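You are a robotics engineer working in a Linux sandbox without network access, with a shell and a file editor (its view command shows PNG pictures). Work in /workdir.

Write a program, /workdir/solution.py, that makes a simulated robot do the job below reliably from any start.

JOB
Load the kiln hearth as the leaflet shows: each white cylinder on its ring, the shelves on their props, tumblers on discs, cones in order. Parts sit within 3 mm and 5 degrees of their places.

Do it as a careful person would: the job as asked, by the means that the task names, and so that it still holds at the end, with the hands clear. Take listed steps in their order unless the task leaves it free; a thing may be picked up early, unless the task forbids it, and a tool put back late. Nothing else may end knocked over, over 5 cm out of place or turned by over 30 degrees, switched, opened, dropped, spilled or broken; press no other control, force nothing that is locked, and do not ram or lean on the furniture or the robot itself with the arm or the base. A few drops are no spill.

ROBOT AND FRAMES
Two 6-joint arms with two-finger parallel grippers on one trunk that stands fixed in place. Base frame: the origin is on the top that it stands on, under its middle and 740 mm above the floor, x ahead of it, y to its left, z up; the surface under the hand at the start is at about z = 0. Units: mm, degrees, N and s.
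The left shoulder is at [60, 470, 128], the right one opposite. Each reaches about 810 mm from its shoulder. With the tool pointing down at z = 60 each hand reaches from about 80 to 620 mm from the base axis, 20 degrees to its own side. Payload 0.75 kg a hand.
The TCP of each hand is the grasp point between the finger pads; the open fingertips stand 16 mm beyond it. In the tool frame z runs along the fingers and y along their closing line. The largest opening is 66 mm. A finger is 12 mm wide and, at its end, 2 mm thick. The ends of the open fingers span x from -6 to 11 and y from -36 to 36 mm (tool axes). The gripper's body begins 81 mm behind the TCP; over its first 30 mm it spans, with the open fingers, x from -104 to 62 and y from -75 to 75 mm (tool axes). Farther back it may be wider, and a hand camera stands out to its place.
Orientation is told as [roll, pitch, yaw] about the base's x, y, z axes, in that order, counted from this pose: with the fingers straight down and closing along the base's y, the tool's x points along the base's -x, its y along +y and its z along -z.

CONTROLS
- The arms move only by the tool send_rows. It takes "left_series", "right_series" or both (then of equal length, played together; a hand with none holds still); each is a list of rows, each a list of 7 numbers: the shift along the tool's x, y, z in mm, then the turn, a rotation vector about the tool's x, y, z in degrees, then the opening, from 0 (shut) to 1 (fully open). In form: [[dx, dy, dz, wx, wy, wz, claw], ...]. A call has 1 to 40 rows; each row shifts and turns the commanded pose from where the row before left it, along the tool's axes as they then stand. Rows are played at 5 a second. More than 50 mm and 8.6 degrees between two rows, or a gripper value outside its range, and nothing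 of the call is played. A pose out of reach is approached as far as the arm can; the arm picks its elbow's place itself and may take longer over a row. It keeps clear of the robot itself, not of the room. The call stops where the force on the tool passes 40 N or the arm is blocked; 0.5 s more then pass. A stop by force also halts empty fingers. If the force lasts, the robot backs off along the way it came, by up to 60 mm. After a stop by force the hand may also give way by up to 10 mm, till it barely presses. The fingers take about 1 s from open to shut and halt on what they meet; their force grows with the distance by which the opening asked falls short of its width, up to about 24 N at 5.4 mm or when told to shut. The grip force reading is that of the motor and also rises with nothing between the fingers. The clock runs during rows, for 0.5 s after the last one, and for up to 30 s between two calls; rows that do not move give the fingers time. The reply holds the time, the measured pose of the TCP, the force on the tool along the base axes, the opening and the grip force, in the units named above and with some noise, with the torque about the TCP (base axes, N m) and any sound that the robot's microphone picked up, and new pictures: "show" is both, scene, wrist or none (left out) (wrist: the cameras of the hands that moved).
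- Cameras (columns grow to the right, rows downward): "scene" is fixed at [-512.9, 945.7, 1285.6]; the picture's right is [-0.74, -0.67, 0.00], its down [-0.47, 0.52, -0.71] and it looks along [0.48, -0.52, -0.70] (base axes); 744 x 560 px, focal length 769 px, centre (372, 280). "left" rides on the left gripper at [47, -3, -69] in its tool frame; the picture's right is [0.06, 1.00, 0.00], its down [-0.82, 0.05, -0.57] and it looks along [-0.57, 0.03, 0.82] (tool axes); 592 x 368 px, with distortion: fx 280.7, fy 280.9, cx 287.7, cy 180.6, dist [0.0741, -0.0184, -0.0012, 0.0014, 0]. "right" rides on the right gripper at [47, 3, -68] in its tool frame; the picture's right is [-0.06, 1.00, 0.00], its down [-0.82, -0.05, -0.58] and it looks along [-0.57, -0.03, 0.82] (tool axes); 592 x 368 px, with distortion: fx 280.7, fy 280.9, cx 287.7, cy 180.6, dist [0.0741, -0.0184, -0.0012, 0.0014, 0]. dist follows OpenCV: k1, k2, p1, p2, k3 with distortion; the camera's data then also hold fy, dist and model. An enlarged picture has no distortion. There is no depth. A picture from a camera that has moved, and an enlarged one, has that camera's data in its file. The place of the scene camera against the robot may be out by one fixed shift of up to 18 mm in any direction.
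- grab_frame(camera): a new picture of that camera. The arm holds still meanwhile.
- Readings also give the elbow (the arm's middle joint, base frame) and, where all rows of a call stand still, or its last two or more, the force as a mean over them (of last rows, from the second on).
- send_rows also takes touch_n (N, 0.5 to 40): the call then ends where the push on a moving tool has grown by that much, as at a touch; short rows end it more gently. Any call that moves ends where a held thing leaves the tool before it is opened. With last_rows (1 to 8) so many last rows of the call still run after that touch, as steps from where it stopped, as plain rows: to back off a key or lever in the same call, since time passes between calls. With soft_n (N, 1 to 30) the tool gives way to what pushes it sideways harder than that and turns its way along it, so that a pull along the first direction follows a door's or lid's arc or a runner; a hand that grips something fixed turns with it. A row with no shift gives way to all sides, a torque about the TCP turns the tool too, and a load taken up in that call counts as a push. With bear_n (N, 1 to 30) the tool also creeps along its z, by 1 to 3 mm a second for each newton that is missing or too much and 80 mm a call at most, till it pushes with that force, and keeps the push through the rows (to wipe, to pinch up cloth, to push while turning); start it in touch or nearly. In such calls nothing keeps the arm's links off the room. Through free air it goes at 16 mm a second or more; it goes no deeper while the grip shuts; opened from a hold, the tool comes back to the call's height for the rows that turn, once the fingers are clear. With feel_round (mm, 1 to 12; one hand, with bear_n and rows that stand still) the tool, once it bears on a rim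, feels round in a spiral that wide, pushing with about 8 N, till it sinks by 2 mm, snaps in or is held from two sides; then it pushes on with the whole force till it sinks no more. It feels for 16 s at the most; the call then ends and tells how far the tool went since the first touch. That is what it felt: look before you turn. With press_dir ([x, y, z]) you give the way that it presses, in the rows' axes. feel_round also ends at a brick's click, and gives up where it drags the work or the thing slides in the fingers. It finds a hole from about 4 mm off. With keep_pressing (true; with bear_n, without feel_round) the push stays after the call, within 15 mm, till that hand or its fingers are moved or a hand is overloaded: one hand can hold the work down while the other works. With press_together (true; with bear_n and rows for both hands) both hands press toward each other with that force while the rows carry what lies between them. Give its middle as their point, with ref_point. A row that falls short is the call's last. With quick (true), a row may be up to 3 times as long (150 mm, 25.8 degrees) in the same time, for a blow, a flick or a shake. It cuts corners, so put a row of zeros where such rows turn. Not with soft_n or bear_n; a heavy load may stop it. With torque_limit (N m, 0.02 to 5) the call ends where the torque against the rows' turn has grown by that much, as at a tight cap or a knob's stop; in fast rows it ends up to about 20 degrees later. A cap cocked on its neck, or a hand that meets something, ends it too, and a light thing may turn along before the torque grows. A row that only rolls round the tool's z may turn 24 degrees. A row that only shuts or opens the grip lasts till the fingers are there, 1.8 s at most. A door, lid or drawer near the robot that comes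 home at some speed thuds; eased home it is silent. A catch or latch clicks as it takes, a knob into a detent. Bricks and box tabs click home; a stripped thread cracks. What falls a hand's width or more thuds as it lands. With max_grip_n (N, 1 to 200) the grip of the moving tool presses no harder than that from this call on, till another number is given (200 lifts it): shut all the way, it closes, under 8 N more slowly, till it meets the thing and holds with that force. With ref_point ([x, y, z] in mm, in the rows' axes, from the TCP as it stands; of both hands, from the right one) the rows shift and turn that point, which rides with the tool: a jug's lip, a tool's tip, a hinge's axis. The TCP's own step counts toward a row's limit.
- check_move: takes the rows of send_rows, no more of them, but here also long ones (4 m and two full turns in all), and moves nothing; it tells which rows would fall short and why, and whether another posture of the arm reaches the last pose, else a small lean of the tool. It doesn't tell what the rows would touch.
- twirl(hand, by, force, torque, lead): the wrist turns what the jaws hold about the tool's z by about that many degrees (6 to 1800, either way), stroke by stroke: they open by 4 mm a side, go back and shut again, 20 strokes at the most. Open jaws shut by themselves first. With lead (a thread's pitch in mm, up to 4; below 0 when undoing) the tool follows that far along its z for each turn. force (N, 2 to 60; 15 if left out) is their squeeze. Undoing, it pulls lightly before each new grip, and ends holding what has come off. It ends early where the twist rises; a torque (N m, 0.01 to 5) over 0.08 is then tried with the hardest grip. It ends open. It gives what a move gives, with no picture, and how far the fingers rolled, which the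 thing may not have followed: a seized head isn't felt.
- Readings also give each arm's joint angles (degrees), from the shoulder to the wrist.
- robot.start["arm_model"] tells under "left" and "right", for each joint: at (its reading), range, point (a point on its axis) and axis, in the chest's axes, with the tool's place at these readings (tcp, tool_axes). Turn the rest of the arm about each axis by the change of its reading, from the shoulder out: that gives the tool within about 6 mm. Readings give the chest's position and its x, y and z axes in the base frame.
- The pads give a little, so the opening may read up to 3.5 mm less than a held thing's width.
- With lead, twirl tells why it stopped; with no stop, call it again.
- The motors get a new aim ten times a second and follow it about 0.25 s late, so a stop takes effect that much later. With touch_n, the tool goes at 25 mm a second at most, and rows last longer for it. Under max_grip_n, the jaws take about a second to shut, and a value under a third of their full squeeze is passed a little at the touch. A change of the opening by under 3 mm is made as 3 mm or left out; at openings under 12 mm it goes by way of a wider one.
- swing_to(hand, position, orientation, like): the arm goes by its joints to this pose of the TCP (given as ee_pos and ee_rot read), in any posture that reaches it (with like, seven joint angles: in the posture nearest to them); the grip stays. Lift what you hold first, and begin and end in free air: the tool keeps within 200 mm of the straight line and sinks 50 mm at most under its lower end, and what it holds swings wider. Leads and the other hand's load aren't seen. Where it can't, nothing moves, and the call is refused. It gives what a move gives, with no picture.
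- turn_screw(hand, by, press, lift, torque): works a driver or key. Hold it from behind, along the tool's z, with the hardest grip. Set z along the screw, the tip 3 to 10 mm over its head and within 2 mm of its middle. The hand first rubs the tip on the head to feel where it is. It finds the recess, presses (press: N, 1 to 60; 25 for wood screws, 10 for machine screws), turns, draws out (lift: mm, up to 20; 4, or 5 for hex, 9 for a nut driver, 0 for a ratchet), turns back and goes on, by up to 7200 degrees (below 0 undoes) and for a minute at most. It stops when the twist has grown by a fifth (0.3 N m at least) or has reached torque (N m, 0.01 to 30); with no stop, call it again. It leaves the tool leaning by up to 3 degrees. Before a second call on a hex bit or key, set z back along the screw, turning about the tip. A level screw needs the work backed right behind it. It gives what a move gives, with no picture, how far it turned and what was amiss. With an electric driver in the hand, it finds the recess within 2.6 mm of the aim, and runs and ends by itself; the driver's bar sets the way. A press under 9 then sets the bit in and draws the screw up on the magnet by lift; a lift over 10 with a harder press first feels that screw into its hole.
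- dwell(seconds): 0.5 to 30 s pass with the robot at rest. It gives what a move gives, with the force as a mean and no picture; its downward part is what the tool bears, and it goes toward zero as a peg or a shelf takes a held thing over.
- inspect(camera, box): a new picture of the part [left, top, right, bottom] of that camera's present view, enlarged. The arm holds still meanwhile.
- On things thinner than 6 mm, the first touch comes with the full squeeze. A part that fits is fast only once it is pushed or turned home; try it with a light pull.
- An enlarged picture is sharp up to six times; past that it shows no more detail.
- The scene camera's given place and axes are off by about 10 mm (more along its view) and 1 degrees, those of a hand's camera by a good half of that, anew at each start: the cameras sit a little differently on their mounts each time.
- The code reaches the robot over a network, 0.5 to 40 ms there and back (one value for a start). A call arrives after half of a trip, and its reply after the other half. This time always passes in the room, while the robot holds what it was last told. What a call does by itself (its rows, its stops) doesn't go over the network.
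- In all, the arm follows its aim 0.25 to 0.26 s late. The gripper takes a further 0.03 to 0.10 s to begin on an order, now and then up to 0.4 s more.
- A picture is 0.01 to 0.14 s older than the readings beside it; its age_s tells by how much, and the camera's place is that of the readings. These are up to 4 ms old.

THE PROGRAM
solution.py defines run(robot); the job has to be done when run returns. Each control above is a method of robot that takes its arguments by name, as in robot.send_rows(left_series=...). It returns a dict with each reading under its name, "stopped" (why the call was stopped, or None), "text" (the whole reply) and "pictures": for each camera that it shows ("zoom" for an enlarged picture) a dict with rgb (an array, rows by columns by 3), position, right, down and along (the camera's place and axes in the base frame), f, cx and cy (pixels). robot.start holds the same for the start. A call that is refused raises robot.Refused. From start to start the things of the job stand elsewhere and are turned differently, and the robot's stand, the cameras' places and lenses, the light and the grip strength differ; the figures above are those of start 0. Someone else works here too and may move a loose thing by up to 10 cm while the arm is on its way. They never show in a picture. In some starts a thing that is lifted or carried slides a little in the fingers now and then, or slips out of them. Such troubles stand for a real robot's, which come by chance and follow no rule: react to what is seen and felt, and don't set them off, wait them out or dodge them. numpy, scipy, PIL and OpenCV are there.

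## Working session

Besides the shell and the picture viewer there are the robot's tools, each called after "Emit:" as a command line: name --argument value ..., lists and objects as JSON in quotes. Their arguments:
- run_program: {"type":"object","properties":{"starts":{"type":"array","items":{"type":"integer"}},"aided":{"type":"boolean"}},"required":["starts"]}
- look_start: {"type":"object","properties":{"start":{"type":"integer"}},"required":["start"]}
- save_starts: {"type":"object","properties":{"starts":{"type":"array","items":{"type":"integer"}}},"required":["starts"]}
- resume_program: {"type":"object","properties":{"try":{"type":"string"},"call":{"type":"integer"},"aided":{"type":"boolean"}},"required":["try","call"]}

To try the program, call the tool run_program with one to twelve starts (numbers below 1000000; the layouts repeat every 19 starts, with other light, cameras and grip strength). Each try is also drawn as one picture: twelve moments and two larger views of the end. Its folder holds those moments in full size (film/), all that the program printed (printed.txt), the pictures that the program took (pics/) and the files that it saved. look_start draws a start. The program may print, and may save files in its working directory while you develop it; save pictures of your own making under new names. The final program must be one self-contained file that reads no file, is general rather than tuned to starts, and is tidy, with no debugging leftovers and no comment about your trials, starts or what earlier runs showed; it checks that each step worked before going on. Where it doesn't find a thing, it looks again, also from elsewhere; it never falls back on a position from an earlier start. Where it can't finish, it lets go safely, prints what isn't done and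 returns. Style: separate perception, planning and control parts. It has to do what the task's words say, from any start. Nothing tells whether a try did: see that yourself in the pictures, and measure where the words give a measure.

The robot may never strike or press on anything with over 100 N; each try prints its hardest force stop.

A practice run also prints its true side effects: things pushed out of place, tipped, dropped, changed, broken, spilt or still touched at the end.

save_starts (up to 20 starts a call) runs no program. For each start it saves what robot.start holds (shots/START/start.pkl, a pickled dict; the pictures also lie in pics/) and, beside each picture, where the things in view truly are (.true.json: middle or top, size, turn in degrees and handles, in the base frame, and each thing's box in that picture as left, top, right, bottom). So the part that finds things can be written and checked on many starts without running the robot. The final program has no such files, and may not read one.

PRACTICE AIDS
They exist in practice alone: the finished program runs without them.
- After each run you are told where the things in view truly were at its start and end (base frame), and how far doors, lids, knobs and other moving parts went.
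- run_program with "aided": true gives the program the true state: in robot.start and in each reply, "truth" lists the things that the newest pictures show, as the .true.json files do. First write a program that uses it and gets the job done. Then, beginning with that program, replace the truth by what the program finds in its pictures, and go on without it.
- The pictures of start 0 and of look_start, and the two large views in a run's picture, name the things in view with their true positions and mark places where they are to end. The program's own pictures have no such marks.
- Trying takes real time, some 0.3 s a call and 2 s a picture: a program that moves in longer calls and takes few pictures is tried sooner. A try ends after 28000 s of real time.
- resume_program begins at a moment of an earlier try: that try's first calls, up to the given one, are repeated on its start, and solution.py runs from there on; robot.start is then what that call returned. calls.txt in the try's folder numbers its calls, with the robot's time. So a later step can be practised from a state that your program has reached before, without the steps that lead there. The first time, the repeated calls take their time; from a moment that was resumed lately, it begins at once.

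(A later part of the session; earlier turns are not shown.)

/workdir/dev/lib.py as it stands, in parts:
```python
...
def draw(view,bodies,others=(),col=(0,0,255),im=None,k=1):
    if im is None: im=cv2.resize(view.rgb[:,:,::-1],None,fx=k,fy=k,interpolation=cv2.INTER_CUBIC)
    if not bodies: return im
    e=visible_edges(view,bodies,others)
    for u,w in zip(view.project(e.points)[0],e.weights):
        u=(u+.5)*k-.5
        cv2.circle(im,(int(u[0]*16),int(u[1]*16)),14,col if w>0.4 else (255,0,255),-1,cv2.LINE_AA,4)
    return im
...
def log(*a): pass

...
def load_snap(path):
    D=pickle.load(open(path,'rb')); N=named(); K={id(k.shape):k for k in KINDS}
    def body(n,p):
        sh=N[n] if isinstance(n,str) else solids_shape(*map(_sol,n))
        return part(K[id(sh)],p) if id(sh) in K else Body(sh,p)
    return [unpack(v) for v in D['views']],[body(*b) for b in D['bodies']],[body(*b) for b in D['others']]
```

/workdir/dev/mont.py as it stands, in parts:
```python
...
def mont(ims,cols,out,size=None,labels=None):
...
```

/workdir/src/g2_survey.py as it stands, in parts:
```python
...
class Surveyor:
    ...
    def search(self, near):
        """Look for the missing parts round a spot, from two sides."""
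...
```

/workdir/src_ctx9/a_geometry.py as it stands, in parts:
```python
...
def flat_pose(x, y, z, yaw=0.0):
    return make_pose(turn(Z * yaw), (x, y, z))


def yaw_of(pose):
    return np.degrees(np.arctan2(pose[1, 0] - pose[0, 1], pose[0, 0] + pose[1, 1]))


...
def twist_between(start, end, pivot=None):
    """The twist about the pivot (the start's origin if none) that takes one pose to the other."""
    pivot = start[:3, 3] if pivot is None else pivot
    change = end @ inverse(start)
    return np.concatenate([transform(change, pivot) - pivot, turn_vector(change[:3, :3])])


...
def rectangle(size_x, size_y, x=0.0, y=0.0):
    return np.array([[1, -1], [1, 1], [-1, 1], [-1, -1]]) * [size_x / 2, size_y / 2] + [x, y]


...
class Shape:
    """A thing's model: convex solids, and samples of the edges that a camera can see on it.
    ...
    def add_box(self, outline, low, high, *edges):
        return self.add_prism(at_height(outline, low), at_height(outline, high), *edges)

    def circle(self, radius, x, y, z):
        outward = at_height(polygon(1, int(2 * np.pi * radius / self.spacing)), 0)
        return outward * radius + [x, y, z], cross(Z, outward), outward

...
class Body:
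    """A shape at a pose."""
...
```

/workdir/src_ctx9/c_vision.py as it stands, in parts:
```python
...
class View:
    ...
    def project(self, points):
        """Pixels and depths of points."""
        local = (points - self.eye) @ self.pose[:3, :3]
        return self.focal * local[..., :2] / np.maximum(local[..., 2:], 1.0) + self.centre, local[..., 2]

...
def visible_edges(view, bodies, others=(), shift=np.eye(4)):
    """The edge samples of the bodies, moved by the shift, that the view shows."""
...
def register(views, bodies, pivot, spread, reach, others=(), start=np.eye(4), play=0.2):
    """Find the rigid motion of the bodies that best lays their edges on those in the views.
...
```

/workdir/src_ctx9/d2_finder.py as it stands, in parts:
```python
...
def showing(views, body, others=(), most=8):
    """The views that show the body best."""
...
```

```bash
cd /workdir; ls runs/030_start65/snap | grep -E "^0(753|757|785|790)"; cat dev/mont.py; cat dev/tile.py | head -40; grep -n "def draw" -A22 dev/lib.py; grep -n "class Shape" -A95 src/a_geometry.py
```

```text
0753_sight.pkl
0753_sight0.jpg
0757_sight.pkl
0757_sight0.jpg
0785_drift.pkl
0785_drift0.jpg
0785_drift1.jpg
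0785_held.pkl
0785_held0.jpg
0790_drift.pkl
0790_drift0.jpg
0790_drift1.jpg
0790_sight.pkl
0790_sight0.jpg
0790_sight1.jpg
import sys,glob,cv2,numpy as np
def mont(ims,cols,out,size=None,labels=None):
    if size: ims=[cv2.resize(i,size,interpolation=cv2.INTER_AREA) for i in ims]
    H=max(i.shape[0] for i in ims);W=max(i.shape[1] for i in ims)
    rows=(len(ims)+cols-1)//cols
    M=np.zeros((rows*H,cols*W,3),np.uint8)
    for k,i in enumerate(ims):
        y,x=k//cols*H,k%cols*W
        M[y:y+i.shape[0],x:x+i.shape[1]]=i
        if labels: cv2.putText(M,str(labels[k]),(x+4,y+16),0,0.5,(0,0,255),2)
    cv2.imwrite(out,M)
if __name__=='__main__':
    cols=int(sys.argv[1]); fs=sys.argv[2:]
    size=None
    if 'x' in fs[0] and fs[0][0].isdigit(): size=tuple(map(int,fs[0].split('x'))); fs=fs[1:]
    mont([cv2.imread(f) for f in fs],cols,'/workdir/pics/m.png',size,[f.split('/')[-1][:-4] for f in fs])
from lib import *
import glob
from scipy.optimize import minimize
S=[]
for run,lo,hi in (('023_start35',765,1700),('023_start24',822,879),('023_start31',945,2600)):
    fs=[f for f in sorted(glob.glob(f'/workdir/runs/{run}/snap/*_held.pkl')) if lo<int(f.split('/')[-1][:4])<hi and len(glob.glob(f[:-4]+'?.jpg'))==2]
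    for f in fs[::max(1,len(fs)//5)][:5]:
        V,B,O=load_snap(f); S.append((V,B[0].pose,[o for o in O if np.linalg.norm(o.position-B[0].position)<120]))
print(len(S))
def shape(p):
    t,l,top,gb,fx,fy,fh,r,r2,t2=p
    s=Shape(2.0).add_box(rectangle(fx,fy),-35,-35+fh,r2,(0.3,0.3,1),Shape.ROUND)
    s.add_box(rectangle(t2,fy),-35+fh,gb,r2,(0,0.3,0),Shape.ROUND)
    return s.add_box(rectangle(t,l),gb,top,r,(0.7,1,1),Shape.ROUND)
def score(p,upd=False):
    sh=shape(p); tot=0; out=[]
    for i,(V,pose,O) in enumerate(S):
        f=register(V,[Body(sh,pose)],pose[:3,3],(2,2,2,1,1,1),1.0,O,play=0.12); tot+=f.support
        out.append(twist_between(pose,f.shift@pose)[2])
        if upd: S[i]=(V,f.shift@pose,O)
    return tot/len(S),np.mean(out)
p=np.array([7.6,36.6,15.3,-14.5,34,36,4,0.9,0.6,6.5]); print(score(p,True),score(p,True))
for it,st in enumerate((0.4,0.3,0.2,0.1)):
    for k in range(len(p)):
        c=[p+np.eye(len(p))[k]*d*st for d in (-1,0,1)]; p=max(c,key=lambda q:score(q)[0])
    print(p,score(p,True),flush=True)
sh=shape(p); mont([draw(v,[Body(sh,pose)],O) for V,pose,O in S[::5] for v in V],3,'/workdir/pics/m.png')
10:def draw(view,bodies,others=(),col=(0,0,255),im=None,k=1):
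11-    if im is None: im=cv2.resize(view.rgb[:,:,::-1],None,fx=k,fy=k,interpolation=cv2.INTER_CUBIC)
12-    if not bodies: return im
13-    e=visible_edges(view,bodies,others)
14-    for u,w in zip(view.project(e.points)[0],e.weights):
15-        u=(u+.5)*k-.5
16-        cv2.circle(im,(int(u[0]*16),int(u[1]*16)),14,col if w>0.4 else (255,0,255),-1,cv2.LINE_AA,4)
17-    return im
18-def pack(v):
19-    return dict(rgb=cv2.imencode('.png',v.rgb)[1],f=v.focal,cx=v.centre[0]+.5,cy=v.centre[1]+.5,pose=v.pose,blk=[([s.corners for s in b.shape.solids],b.pose) for b in v.blockers])
20-_SC={}
21-def _sol(c):
22-    k=c.tobytes()
23-    if k not in _SC: _SC[k]=Solid(c)
24-    return _SC[k]
25-def unpack(d):
26-    return View({**d,'rgb':cv2.imdecode(d['rgb'],1)},d['pose'],[Body(solids_shape(*map(_sol,cs)),p) for cs,p in d['blk']])
27-def ortho(views,x0,x1,y0,y1,z,k=2.0,grid=50):
28-    """top view: up = +x, left = +y; median of views"""
29-    xs=x1-(np.arange(int((x1-x0)*k))+.5)/k; ys=y1-(np.arange(int((y1-y0)*k))+.5)/k
30-    P=np.stack(np.broadcast_arrays(xs[:,None],ys[None],z),-1).astype(np.float32); A=0;W=1e-6
31-    for v in views:
32-        u,d=v.project(P); u=u.astype(np.float32)
171:class Shape:
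172-    """A thing's model: convex solids, and samples of the edges that a camera can see on it.
173-
174-    A sample has a core point, a tangent, the normals of the two faces that meet there, the width by which the
175-    edge is chamfered or rounded, a weight, a mark and, where it is known, the direction towards its brighter side.
176-    """
177-
178-    LEFT, RIGHT, INSIDE, ROUND = 1, -1, 2, 3
179-
180-    def __init__(self, spacing=2.5):
181-        self.spacing = spacing
182-        self.solids = []
183-        self.samples = np.zeros((0, 18))
184-
185-    def add_edge(self, core, tangent, face_a, face_b, radius=0.0, weight=1.0, bright=(0, 0, 0), mark=0):
186-        columns = [np.broadcast_to(v, core.shape) for v in (core, tangent, face_a, face_b, bright)]
187-        columns += [np.full((len(core), 1), float(v)) for v in (radius, weight, mark)]
188-        self.samples = np.vstack([self.samples, np.hstack(columns)])
189-        return self
190-
191-    def add_prism(self, bottom, top, chamfers=0.0, weights=(0.5, 1.0, 1.0), mark=0):
192-        """A solid between two outlines; the chamfers and weights are those of its bottom, side and top edges."""
193-        self.solids.append(Solid(np.vstack([bottom, top])))
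194-        axis = unit(cross(top[1] - top[0], top[2] - top[1]))
195-        walls = unit(cross(np.roll(bottom, -1, 0) - bottom, top - bottom))
196-        for i, wall in enumerate(walls):
197-            j = (i + 1) % len(walls)
198-            edges = ((bottom[i], bottom[j], -axis), (bottom[j], top[j], walls[j]), (top[i], top[j], axis))
199-            for (start, end, face), radius, weight in zip(edges, np.broadcast_to(chamfers, 3), weights):
200-                if weight:
201-                    inward = (wall + face) / (1 + wall @ face)
202-                    core = along(start, end, self.spacing) - radius * inward
203-                    self.add_edge(core, unit(end - start), wall, face, radius, weight, mark=mark)
204-        return self
205-
206-    def add_box(self, outline, low, high, *edges):
207-        return self.add_prism(at_height(outline, low), at_height(outline, high), *edges)
208-
209-    def circle(self, radius, x, y, z):
210-        outward = at_height(polygon(1, int(2 * np.pi * radius / self.spacing)), 0)
211-        return outward * radius + [x, y, z], cross(Z, outward), outward
212-
213-    def add_ring(self, radius, width, x, y, z):
214-        """A dark ring drawn on a level face."""
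215-        for side in (1, -1):
216-            core, tangent, outward = self.circle(radius + side * width / 2, x, y, z)
217-            self.add_edge(core, tangent, Z, Z, bright=side * outward)
218-        return self
219-
220-    def add_recess(self, outline, z, weight):
221-        """The mouth of a recess in a level face."""
222-        corners = at_height(outline, z)
223-        for start, end in zip(corners, np.roll(corners, -1, 0)):
224-            tangent = unit(end - start)
225-            self.add_edge(along(start, end, self.spacing), tangent, Z, Z, 0, weight, cross(tangent, Z))
226-        return self
227-
228-    @cached_property
229-    def corners(self):
230-        return np.vstack([solid.corners for solid in self.solids])
231-
232-    @cached_property
233-    def bounds(self):
234-        """The centre and radius of a ball that holds the shape."""
235-        centre = (self.corners.min(0) + self.corners.max(0)) / 2
236-        return centre, np.linalg.norm(self.corners - centre, axis=1).max()
237-
238-    def thinned(self, count):
239-        """The same shape with at most so many edge samples."""
240-        thin = copy.copy(self)
241-        thin.samples = self.samples[np.unique(np.linspace(0, len(self.samples) - 1, count).astype(int))]
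242-        return thin
243-
244-    def edges_seen_from(self, eye):
245-        """The samples as seen from one or many eyes in the shape's frame; those that face away have no weight.
246-
247-        A chamfer that shows has two edges, which lie by its split on either side of its point.
248-        """
249-        core, tangent, face_a, face_b, bright = (self.samples[:, i:i + 3] for i in range(0, 15, 3))
250-        radius, weight, is_round = self.samples[:, 15:16], self.samples[:, 16], self.samples[:, 17] == self.ROUND
251-        sight, middle = unit(eye[..., None, :] - core), unit(face_a + face_b)
252-        a, b = dot(face_a, sight), dot(face_b, sight)
253-        crease = (a > 0) & (b > 0)
254-        split = radius * (face_a - face_b) / 2 * ((dot(middle, sight) > 0) & ~is_round)[..., None]
255-        bulge = np.where((a > b)[..., None], radius * face_a - split, radius * face_b + split)
256-        if is_round.any():
257-            across = unit(cross(np.broadcast_to(tangent, sight.shape), sight))
258-            outward = across * np.sign(dot(across, middle))[..., None]
259-            bulge = np.where(is_round[:, None], radius * unit(crease[..., None] * middle + 0.5 * outward), bulge)
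260-        showing = np.where(crease, np.where(is_round, np.minimum(0.5 / (radius[:, 0] + 1e-6), 1), 1.0), np.clip(np.maximum(a, b) / 0.06, 0, 1))
261-        return core + bulge, tangent, bright, split, weight * showing
262-
263-
264-class Cylinder(Shape):
265-    """An upright cylinder about the origin with chamfers; or, if its wall and floor are given, a rounded cup."""
266-
```

```bash
cd /workdir; sed -n 33,70p dev/lib.py; cat > dev/v1.py <<'EOF'
from lib import *
from mont import mont
import sys
ims=[]
for f in sys.argv[1:]:
    V,B,O=load_snap(f)
    for v in V:
        ims.append(cv2.resize(v.rgb[:,:,::-1],(500,int(500*v.size[1]/v.size[0]))))
        ims.append(cv2.resize(draw(v,B,O),(500,int(500*v.size[1]/v.size[0]))))
mont(ims,4,'/workdir/pics/m.png')
EOF
cd dev; python v1.py ../runs/030_start65/snap/0790_sight.pkl ../runs/030_start65/snap/0785_drift.pkl  ../runs/030_start65/snap/0753_sight.pkl ../runs/030_start65/snap/0785_held.pkl
```

```text
        im=cv2.remap(v.rgb,u,None,cv2.INTER_LINEAR).astype(np.float32)
        cl=cv2.resize(v.clear,tuple(v.size),interpolation=cv2.INTER_NEAREST)
        ok=(cv2.remap(cl,u,None,cv2.INTER_LINEAR)>.99)&(d>30); w=(ok*np.abs(unit(P-v.eye)[...,2])**8)[...,None]; A=A+im*w; W=W+w
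    import warnings; warnings.simplefilter('ignore')
    im=(A/W).astype(np.uint8)[:,:,::-1].copy()
    if grid:
        for x in range(int(np.ceil(x0/grid))*grid,int(x1),grid):
            r=int((x1-x)*k); im[r:r+1,::4]=(255,0,0); cv2.putText(im,str(x),(0,r),0,.4,(255,0,0))
        for y in range(int(np.ceil(y0/grid))*grid,int(y1),grid):
            c=int((y1-y)*k); im[::4,c:c+1]=(255,0,0); cv2.putText(im,str(y),(c,10),0,.4,(255,0,0))
    return im
def log(*a): pass

def named():
    d={k:v for k,v in globals().items() if isinstance(v,Shape)}
    d.update({'shape '+k.name:k.shape for k in KINDS}); d.update({f'board{k}':v for k,v in BOARDS.items()}); return d
def load_snap(path):
    D=pickle.load(open(path,'rb')); N=named(); K={id(k.shape):k for k in KINDS}
    def body(n,p):
        sh=N[n] if isinstance(n,str) else solids_shape(*map(_sol,n))
        return part(K[id(sh)],p) if id(sh) in K else Body(sh,p)
    return [unpack(v) for v in D['views']],[body(*b) for b in D['bodies']],[body(*b) for b in D['others']]
```

View /workdir/pics/m.png

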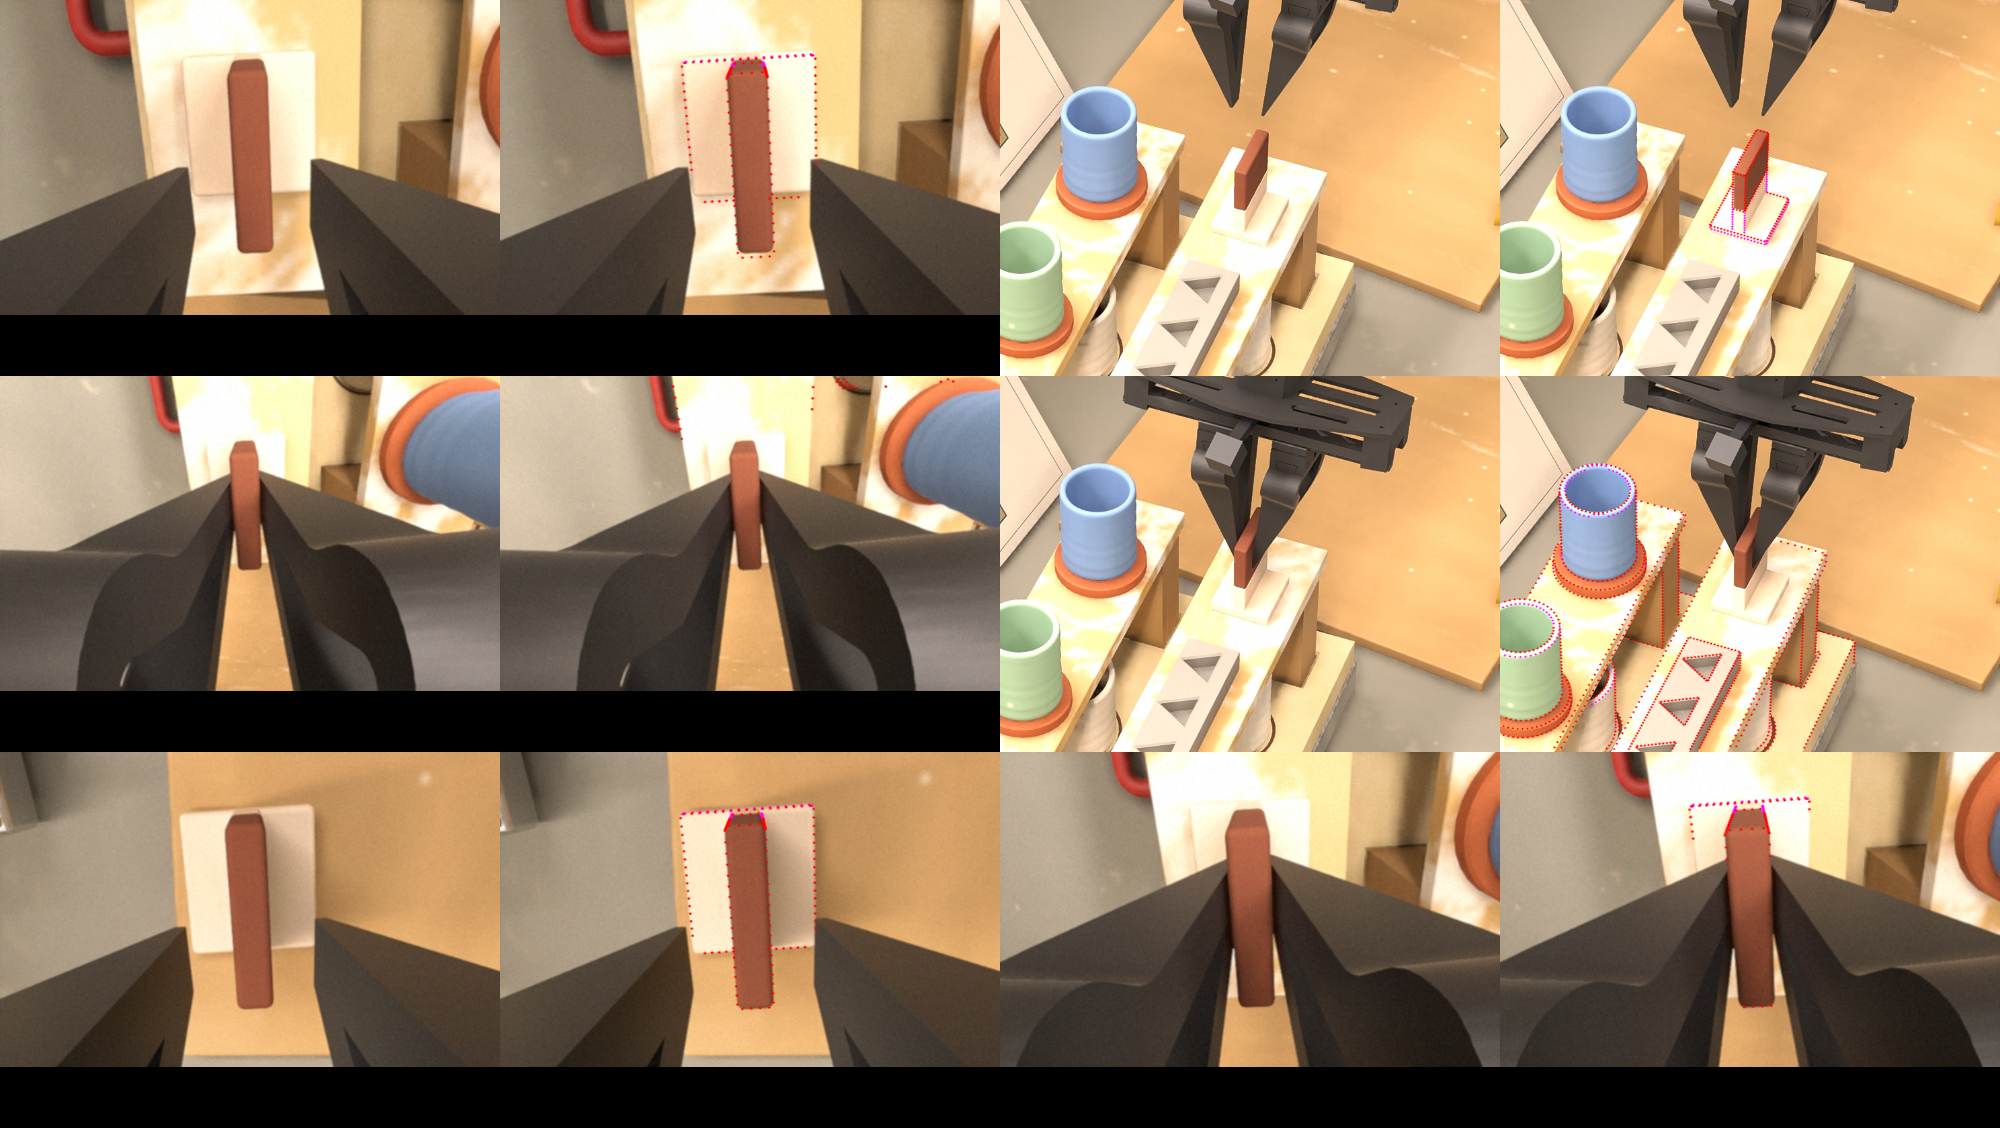

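```bash
cd /workdir; cat > dev/st1.py <<'EOF'
import sys,re,glob,numpy as np,collections
np.set_printoptions(precision=1,suppress=True,linewidth=200)
S=collections.defaultdict(list)
vec=lambda s:np.array([float(x) for x in s.split()])
for d in sorted(sum((glob.glob(f'/workdir/runs/{a}*') for a in sys.argv[1:]),[])):
    af=si=g=None
    for l in open(d+'/log.txt'):
        if m:=re.search(r'afar \[(.*?)\]',l): af=vec(m[1])[:3]
        if m:=re.search(r'at goal \[(.*?)\]',l): g=vec(m[1])[:3]
        if m:=re.search(r' sight \[(.*?)\] sup (\S+)',l): si=np.append(vec(m[1])[:3],10*float(m[2]))
        if m:=re.search(r'RESULT (.*?) \d',l): S[m[1].split()[-1] if 'shelf' not in m[1] else m[1]].append(np.concatenate([af,g,si]))
for k,v in S.items():
    v=np.array(v); print(k,len(v),'afar',np.median(v[:,:3],0),'goal',np.median(v[:,3:6],0),'sight',np.median(v[:,6:],0),'sd',v[:,6:9].std(0))
print(np.array(S['tile']))
EOF
python dev/st1.py 028 029 030
```

```text
cylinder 42 afar [ 0.  -0.1  0.1] goal [-0.2 -0.2  0.7] sight [-0.2  0.1 -0.   6.2] sd [0.4 0.6 0.4]
prop 56 afar [0. 0. 0.] goal [-0.   0.1  0.1] sight [ 0.1  0.2 -0.3  8.7] sd [0.5 0.5 0.4]
rear shelf 14 afar [-0.6 -0.  -0.4] goal [-0.2 -0.1  1.2] sight [ 0.  -0.3 -0.1  6.9] sd [0.4 0.7 0.4]
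front shelf 14 afar [0. 0. 0.] goal [-0.   0.1  1.2] sight [ 0.3 -0.   0.3  7.7] sd [0.5 0.8 0.8]
disc 28 afar [ 0.  -0.   0.1] goal [-0.2 -0.2 -0.2] sight [-0.4 -0.  -0.3  8.4] sd [0.5 0.5 0.5]
tumbler 30 afar [0. 0. 0.] goal [-0.1  0.1  0.2] sight [-0.1  0.1 -0.   7.3] sd [0.6 0.7 0.6]
plaque 27 afar [ 0.  -0.5  0.1] goal [ 0.  -0.1  0.8] sight [ 0.   0.1 -1.1  7.3] sd [0.6 0.6 0.7]
tile 22 afar [ 0.1 -0.2  0.1] goal [0.2 0.1 2.7] sight [0.  0.6 2.9 6.7] sd [0.6 0.8 1.3]
cone 62 afar [ 0.  0. -0.] goal [0.  0.3 1.3] sight [-0.1  0.2  1.   8.1] sd [0.6 0.6 0.7]
[[-0.1 -0.2  0.1 -0.1 -0.2  2.7  0.2  0.1  3.   7.3]
 [-0.1  0.1 -0.2  0.2  0.8  4.6  0.6 -0.4  3.8  7.1]
 [-0.1 -0.4  0.1  0.4 -0.3  1.9 -0.6  0.6  3.6  6.8]
 [ 0.3 -0.3  0.5  0.2  0.1  2.7 -0.5  0.8  3.8  7.1]
 [ 0.   0.1 -0.1 -0.1  0.   2.9 -0.2  0.2  3.3  7.5]
 [ 0.1 -0.   0.1  0.4  0.6  1.5  0.2  0.4  1.7  7.5]
 [ 0.   0.   0.   0.2  0.7  3.   0.1  1.1  0.5  6.7]
 [ 0.   0.1  0.1  0.5  0.4  3.4  1.3  0.5  1.9  6.6]
 [-0.  -0.1 -0.1 -0.4  0.1  3.3 -0.6 -0.4  3.6  6.7]
 [ 0.2  0.2  0.   0.1  0.4  2.8 -0.1  0.9  3.4  7.2]
 [ 0.1  0.   0.1 -0.2 -0.2  2.7  0.2  0.2  2.6  6.7]
 [ 0.5 -0.9  1.1 -0.1  0.   1.8 -0.7  1.8  2.9  6.5]
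 [ 0.3 -0.9  1.  -0.2 -0.1  1.8 -0.6  1.7  2.5  6.2]
 [ 0.2 -1.   0.8  0.4  0.1  1.8 -0.1  1.9  2.6  6.2]
 [ 0.3 -0.8  0.7  0.3  0.   1.8  1.1  2.  -0.8  6. ]
 [ 0.4 -0.9  0.7  0.4 -0.2  1.8  0.2  1.9  1.3  5.9]
 [ 0.5 -0.5  0.7 -0.2 -0.8  1.9  0.3 -0.6  0.2  6.7]
 [ 0.1 -0.2  0.3 -0.2  0.1  3.7  0.5 -0.2  3.   7.3]
 [-0.1 -0.4 -0.3  0.4  0.5  3.   0.2 -0.2  1.2  6.7]
 [ 0.3  0.1  0.4  0.6 -0.2  2.2 -0.1  0.5  3.2  7.1]
 [-0.  -0.   0.1 -0.3  0.3  2.8 -1.1  1.6  4.4  6.5]
 [ 0.1 -0.5  0.4  0.6  0.5  2.6 -0.7  1.   4.4  6.2]]
```

```bash
cd /workdir/dev; cat > v2.py <<'EOF'
from lib import *
from mont import mont
import sys,glob
ims=[]
for run in ['030_start65','030_start68','030_start71','030_start70']:
    f=sorted(glob.glob(f'/workdir/runs/{run}/snap/*_review.pkl'))[-1]
    V,B,O=load_snap(f); t=[b for b in B if getattr(b,'kind',None) is TILE][0]; others=[b for b in B if b is not t]
    for v in showing(V,t,others,2):
        u=v.project(t.corners)[0]; c=(u.min(0)+u.max(0))/2; h=np.ptp(u,axis=0).max()*0.6; k=400/(2*h)
        A=np.array([[k,0,200-k*c[0]],[0,k,200-k*c[1]]])
        im=cv2.warpAffine(v.rgb[:,:,::-1],A,(400,400),flags=cv2.INTER_CUBIC); ims.append(im.copy())
        for p in v.project(visible_edges(v,[t],others).points)[0]:
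            q=A@[*p,1]; cv2.circle(im,(int(q[0]*16),int(q[1]*16)),20,(255,0,0),-1,cv2.LINE_AA,4)
        ims.append(im)
mont(ims,4,'/workdir/pics/m.png')
EOF
python v2.py
```

```text
(no output)
```

View /workdir/pics/m.png

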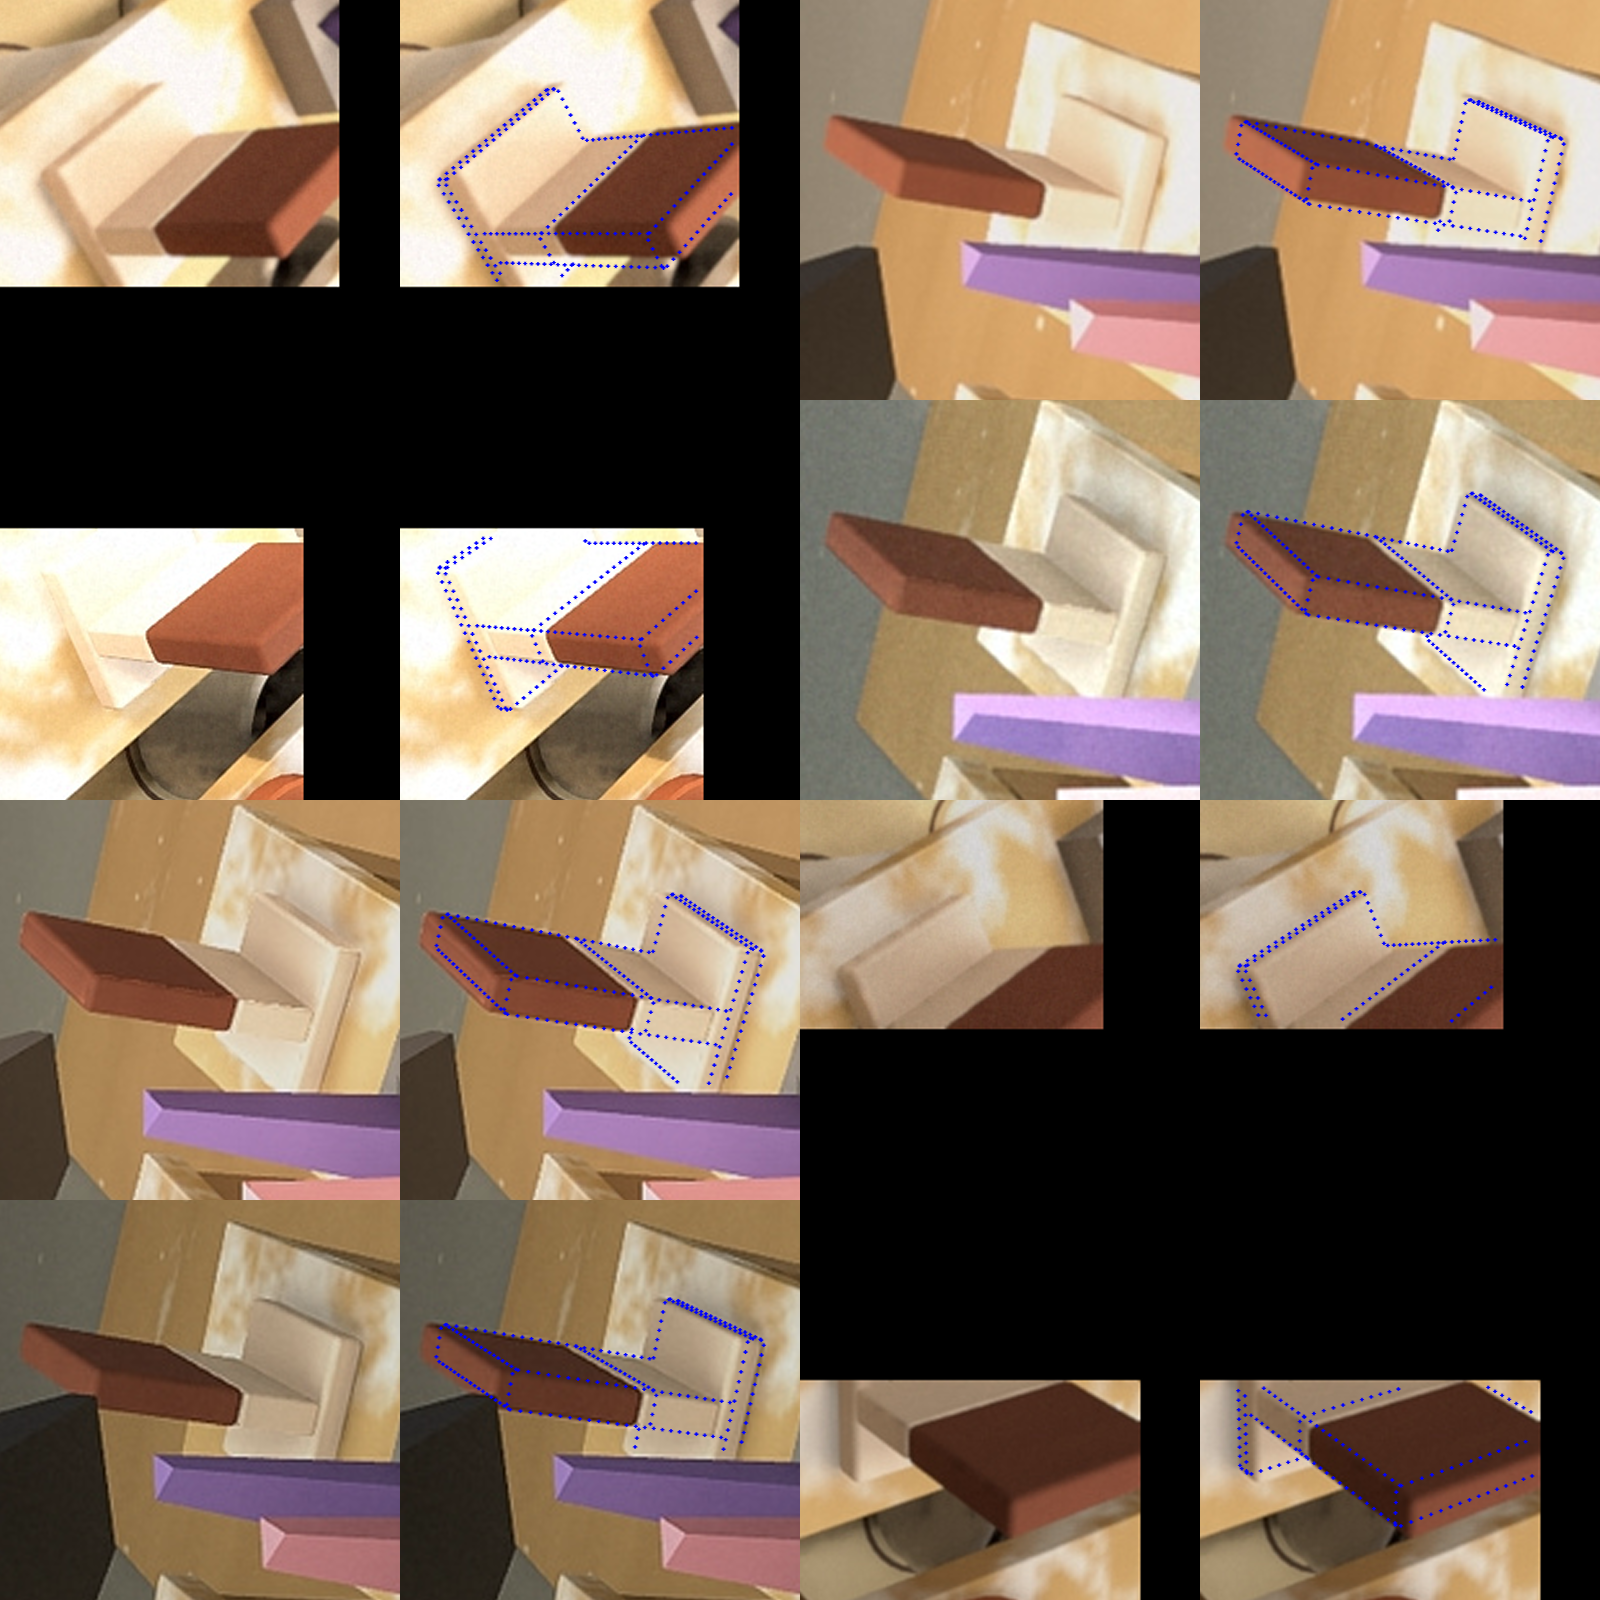

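```bash
cd /workdir/dev; cat > tile2.py <<'EOF'
from lib import *
from mont import mont
import glob,re
S=[]
for d in sorted(glob.glob('/workdir/runs/030*')+glob.glob('/workdir/runs/029*')):
    f=sorted(glob.glob(f'{d}/snap/*_review.pkl'))[-1]
    V,B,O=load_snap(f); T=[b for b in B if getattr(b,'kind',None) is TILE]
    if not T: continue
    t=T[0]; others=[b for b in B if b is not t and np.linalg.norm(b.position-t.position)<130]
    V=showing(V,t,others,3)
    n=[int(re.match(r'\[(\d+)',l)[1]) for l in open(d+'/log.txt') if 'RESULT tile' in l][-1]
    V2,B2,O2=load_snap(f'{d}/snap/{n:04d}_sight.pkl')
    p=t.pose.copy(); p=flat_pose(*p[:2,3],126+35,yaw_of(p))
    S.append((V+V2[1:],p,others))
print(len(S))
def shape(p):
    t,l,top,gb,fx,fy,fh,r,r2,t2,l2=p
    s=Shape(2.0).add_box(rectangle(fx,fy),-35,-35+fh,r2,(0.3,0.3,1),Shape.ROUND)
    s.add_box(rectangle(t2,l2),-35+fh,gb,r2,(0,0.3,0),Shape.ROUND)
    return s.add_box(rectangle(t,l),gb,top,r,(0.7,1,1),Shape.ROUND)
def score(p,upd=False,sink=0.02):
    sh=shape(p); tot=0; out=[]
    for i,(V,pose,O) in enumerate(S):
        f=register(V,[Body(sh,pose)],pose[:3,3],(2,2,sink,.02,.02,1),3.0 if upd else 1.0,O,play=0.15); tot+=f.support
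        out.append(twist_between(pose,f.shift@pose)[2])
        if upd: S[i]=(V,f.shift@pose,O)
    return tot/len(S),np.mean(out)
p=np.array([7.5,36,18.3,-11,33.6,36,6.3,1.2,1.2,7.0,35.6]); print(score(p,True),score(p,True))
for it,st in enumerate((0.4,0.3,0.3,0.2,0.1)):
    for k in range(len(p)):
        c=[p+np.eye(len(p))[k]*d*st for d in (-1,0,1)]; p=max(c,key=lambda q:score(q)[0])
    print(p,score(p,True),score(p,False,2),flush=True)
sh=shape(p); ims=[]
for V,pose,O in S[::2]:
    t=Body(sh,pose)
    for v in V[:4]:
        u=v.project(t.corners)[0]; c=(u.min(0)+u.max(0))/2; h=np.ptp(u,axis=0).max()*0.6; k=380/(2*h)
        A=np.array([[k,0,190-k*c[0]],[0,k,190-k*c[1]]])
        im=cv2.warpAffine(v.rgb[:,:,::-1],A,(380,380),flags=cv2.INTER_CUBIC)
        for q in v.project(visible_edges(v,[t],O).points)[0]:
            q=A@[*q,1]; cv2.circle(im,(int(q[0]*16),int(q[1]*16)),16,(255,0,0),-1,cv2.LINE_AA,4)
        ims.append(im)
mont(ims[:12],4,'/workdir/pics/m.png')
EOF
time python tile2.py
```

```text
10
(np.float64(0.6478337069416076), np.float64(0.004380774368951279)) (np.float64(0.6481221100470946), np.float64(0.0043477392557974785))
[  7.1  36.   18.7 -11.   33.6  35.6   6.7   1.2   1.2   7.4  35.6] (np.float64(0.6858073497293546), np.float64(0.001719764013498093)) (np.float64(0.6960597910827939), np.float64(0.1646096576914516))
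[  7.1  35.7  19.  -11.   33.6  35.9   6.7   1.2   1.2   7.4  35.6] (np.float64(0.6925851947577694), np.float64(-0.0010679106438402641)) (np.float64(0.7003278131847445), np.float64(-0.008009393146105026))
[  7.1  35.7  19.  -11.   33.6  35.9   6.7   1.2   1.2   7.1  35.9] (np.float64(0.6938498321113107), np.float64(-0.001047124158679935)) (np.float64(0.7015800650500317), np.float64(-0.004017000333280407))
[  7.1  35.7  19.  -11.   33.8  35.7   6.7   1.2   1.2   7.1  36.1] (np.float64(0.6952111355178432), np.float64(-0.0011258267894817208)) (np.float64(0.7028172573451925), np.float64(-0.003143990620927184))
[  7.2  35.8  18.9 -11.   33.7  35.8   6.7   1.2   1.2   7.   36.2] (np.float64(0.6987393812975637), np.float64(-0.00010917808396868623)) (np.float64(0.7058572132003351), np.float64(0.05329806797021206))
real	0m43.995s
user	0m44.037s
sys	0m0.168s
```

View /workdir/pics/m.png

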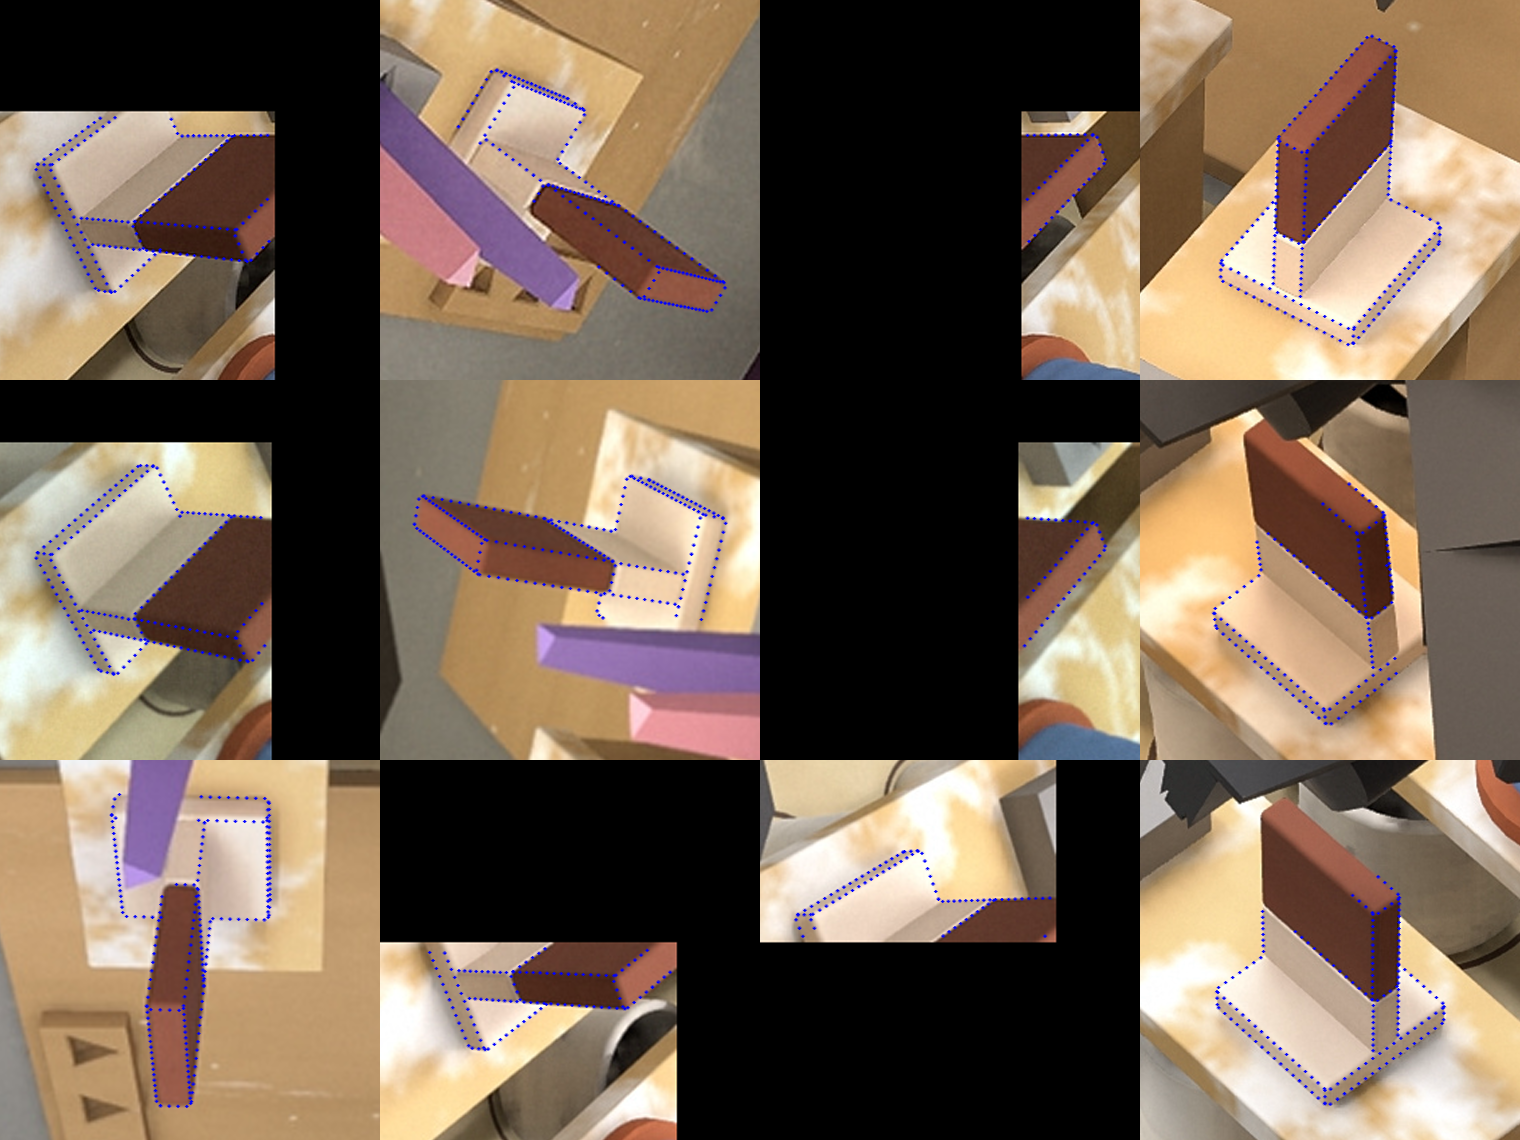

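```bash
cd /workdir; grep -n "TILE" src/*.py | grep -v "^src/b2"; sed -n 1,125p src/e2_grasps.py
```

```text
src/d2_finder.py:9:SEARCH_ORDER = [[SHELF, DISC, GREEN, BLUE, *CONES, TILE], [WIDE, MEDIUM, NARROW, PROP], [PLAQUE]]
src/e2_grasps.py:166:    elif kind is TILE:


# ======================================================================================================
# Planning: grasps, and the room that they need
# ======================================================================================================

class Relief:
    """A map of heights that tells quickly how much room there is for a hand coming from above."""

    CELL, ORIGIN, SIZE = 1.5, np.array([-150.0, -960.0]), np.array([700, 1280])
    MARGINS = np.array([0, 1.5, 3, 6, 12])
    UPWARD = 0.4   # a gap above a surface counts as 1 / UPWARD times as wide as one beside it

    def __init__(self, bodies):
        self.heights = np.zeros(self.SIZE, np.float32)
        for body in [*bodies, *GUARDS]:
            for solid in body.shape.solids:
                self.draw(solid, body.pose)
        kernels = [cv2.getStructuringElement(cv2.MORPH_ELLIPSE, (2 * round(margin / self.CELL) + 1,) * 2)
                   for margin in self.MARGINS]
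        self.layers = np.array([cv2.dilate(self.heights, kernel).ravel() + np.float32(self.UPWARD * margin)
                                for kernel, margin in zip(kernels, self.MARGINS)])

    def cells(self, points):
        return np.clip(((points[..., :2] - self.ORIGIN) / self.CELL + 0.5).astype(np.int32), 0, self.SIZE - 1)

    def draw(self, solid, pose):
        cells = self.cells(transform(pose, solid.corners))
        (x0, y0), (x1, y1) = cells.min(0), cells.max(0) + 1
        xs, ys = (np.arange(a, b, dtype=np.float32) * self.CELL + origin
                  for a, b, origin in zip((x0, y0), (x1, y1), self.ORIGIN))
        top, bottom = np.full((2, len(xs), len(ys)), [[[2000]], [[-2000]]], np.float32)
        for nx, ny, nz, offset in solid.planes @ inverse(pose):
            level = -(nx * xs[:, None] + ny * ys + offset - 0.3 * np.hypot(nx, ny)) / (nz if abs(nz) > 1e-4 else 1e-4)
            top, bottom = (np.minimum(top, level), bottom) if nz > -1e-4 else (top, np.maximum(bottom, level))
        patch = self.heights[x0:x1, y0:y1]
        patch[...] = np.maximum(patch, np.where(top >= bottom, top, 0))

    def height(self, points):
        return self.heights[tuple(np.moveaxis(self.cells(points), -1, 0))]

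    def room(self, poses, points):
        """For each pose, the margin that the points (one set, or one for each pose) keep from the relief."""
        rooms = np.zeros(len(poses))
        for first in range(0, len(poses), 400):
            rows = slice(first, first + 400)
            placed = transform_each(poses[rows], points if points.ndim == 2 else points[rows])
            cells = self.cells(placed) @ [self.SIZE[1], 1]
            gaps = np.array([(placed[..., 2] - layer[cells]).min(1) for layer in self.layers])
            shares = np.clip(gaps[:-1] / np.maximum(gaps[:-1] - gaps[1:], 1e-6), 0, 1)
            rooms[rows] = np.diff(self.MARGINS) @ shares
        return rooms

    def free_spots(self, table, radius, near, count):
        """Level spots on the table or on its boards, well spread: roomy ones that are not far from some points."""
        steps = cv2.morphologyEx(self.heights, cv2.MORPH_GRADIENT, np.ones((3, 3), np.uint8)) > 1.0
        level, low = (cv2.distanceTransform((~mask).astype(np.uint8), cv2.DIST_L2, 5) * self.CELL
                      for mask in (steps, self.heights > SLAT_TOP + 1))
        spots = level_grid((340, 0), 260, 640, 10.0)
        cells = tuple(self.cells(spots).T)
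        spots[:, 2] = self.heights[cells]
        rooms = np.where((level[cells] > radius + 6) & (low[cells] > radius + 14), np.minimum(low[cells], 90), 0)
        rooms[table.distance(spots * [1, 1, 0] - 15 * Z) > -14] = 0
        rooms[np.min([np.linalg.norm(spots - shoulder(side), axis=1) for side in SIDES.values()], axis=0) > 600] = 0
        rooms /= 1 + np.linalg.norm(spots[:, None] - near, axis=2).mean(1) / 500
        return spots[[column for _, column in best_ratings(rooms[None], spots, count, 60)]]


def spread_points(shape, spacings, growths):
    """Points on a shape's solids, each solid with its own spacing and grown by its own margin."""
    points = []
    for solid, spacing, growth in zip(shape.solids, spacings, growths):
        _, first = np.unique(np.floor(solid.surface / spacing), axis=0, return_index=True)
        own = np.vstack([solid.corners, solid.surface[first]])
        points.append(own + growth * unit(own - solid.centre))
    return np.vstack(points)


FINGER_POINTS = spread_points(FINGER, (5, 10, 20), (0, 1, 3))
PALM_POINTS = spread_points(PALM, (20, 16, 20, 40), (7, 5, 7, 7))
LINK_POINTS = {index: spread_points(LINKS[index], (60, 60), (12, 12)) for index in (2, 3, 4)}
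FINGER_GAP = 5.0       # between each finger and the part on the way down to it
HOVER = 55.0           # how far above a grasp or a place the hand stops to look
STEEPEST = 58.0        # the tool's largest angle from pointing down
TIGHTEST = 1.0         # the least room between the hand and other things
RELAY_COST = 5.0
SKEWS = (0, 7, -7, 14, -14)
FIRM, GENTLE = 200.0, 4.5   # limits of the grip force in N, for lifting a part and for sliding it


def hand_points(openings):
    fingers = FINGER_POINTS + np.asarray(openings)[:, None, None] / 2 * Y
    palms = np.broadcast_to(PALM_POINTS, (len(fingers), *PALM_POINTS.shape))
    return np.concatenate([fingers, fingers * [1, -1, 1], palms], axis=1)


@dataclass
class Grasps:
    """Poses of the tool in a part's frame, with the width held, the spot touched, a cost and a force for each."""
    tools: np.ndarray
    widths: np.ndarray
    contacts: np.ndarray
    costs: np.ndarray
    forces: np.ndarray

    def __getitem__(self, index):
        return Grasps(*(column[index] for column in vars(self).values()))

    @property
    def openings(self):
        return np.minimum(self.widths + 2 * FINGER_GAP, WIDEST)

    def skewed(self, angle):
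        """The same grasps with the tool leaning along its closing line; the part rights itself between the pads."""
        lifts = np.maximum(self.openings / 2 * np.sin(np.radians(abs(angle))) - 2.5, 0)
        tools = shifted(self.tools, -lifts[:, None] * self.tools[:, :3, 2]) @ motion(np.array([0, 0, 0, angle, 0, 0]), PADS)
        return replace(self, tools=tools)


def grasp_fan(contact, closing, width, cost=0.0, depth=7.0, floor=None):
    """Grasps that close along one line, coming from all round it; the fingertips stay above a floor, if given."""
    for angle in range(0, 360, 10):
        approach = turn(closing * angle) @ -Z
        rotation = np.column_stack([cross(closing, approach), closing, approach])
        tool = make_pose(rotation, contact - rotation @ [1.5, 0, FINGERTIP - depth])
```

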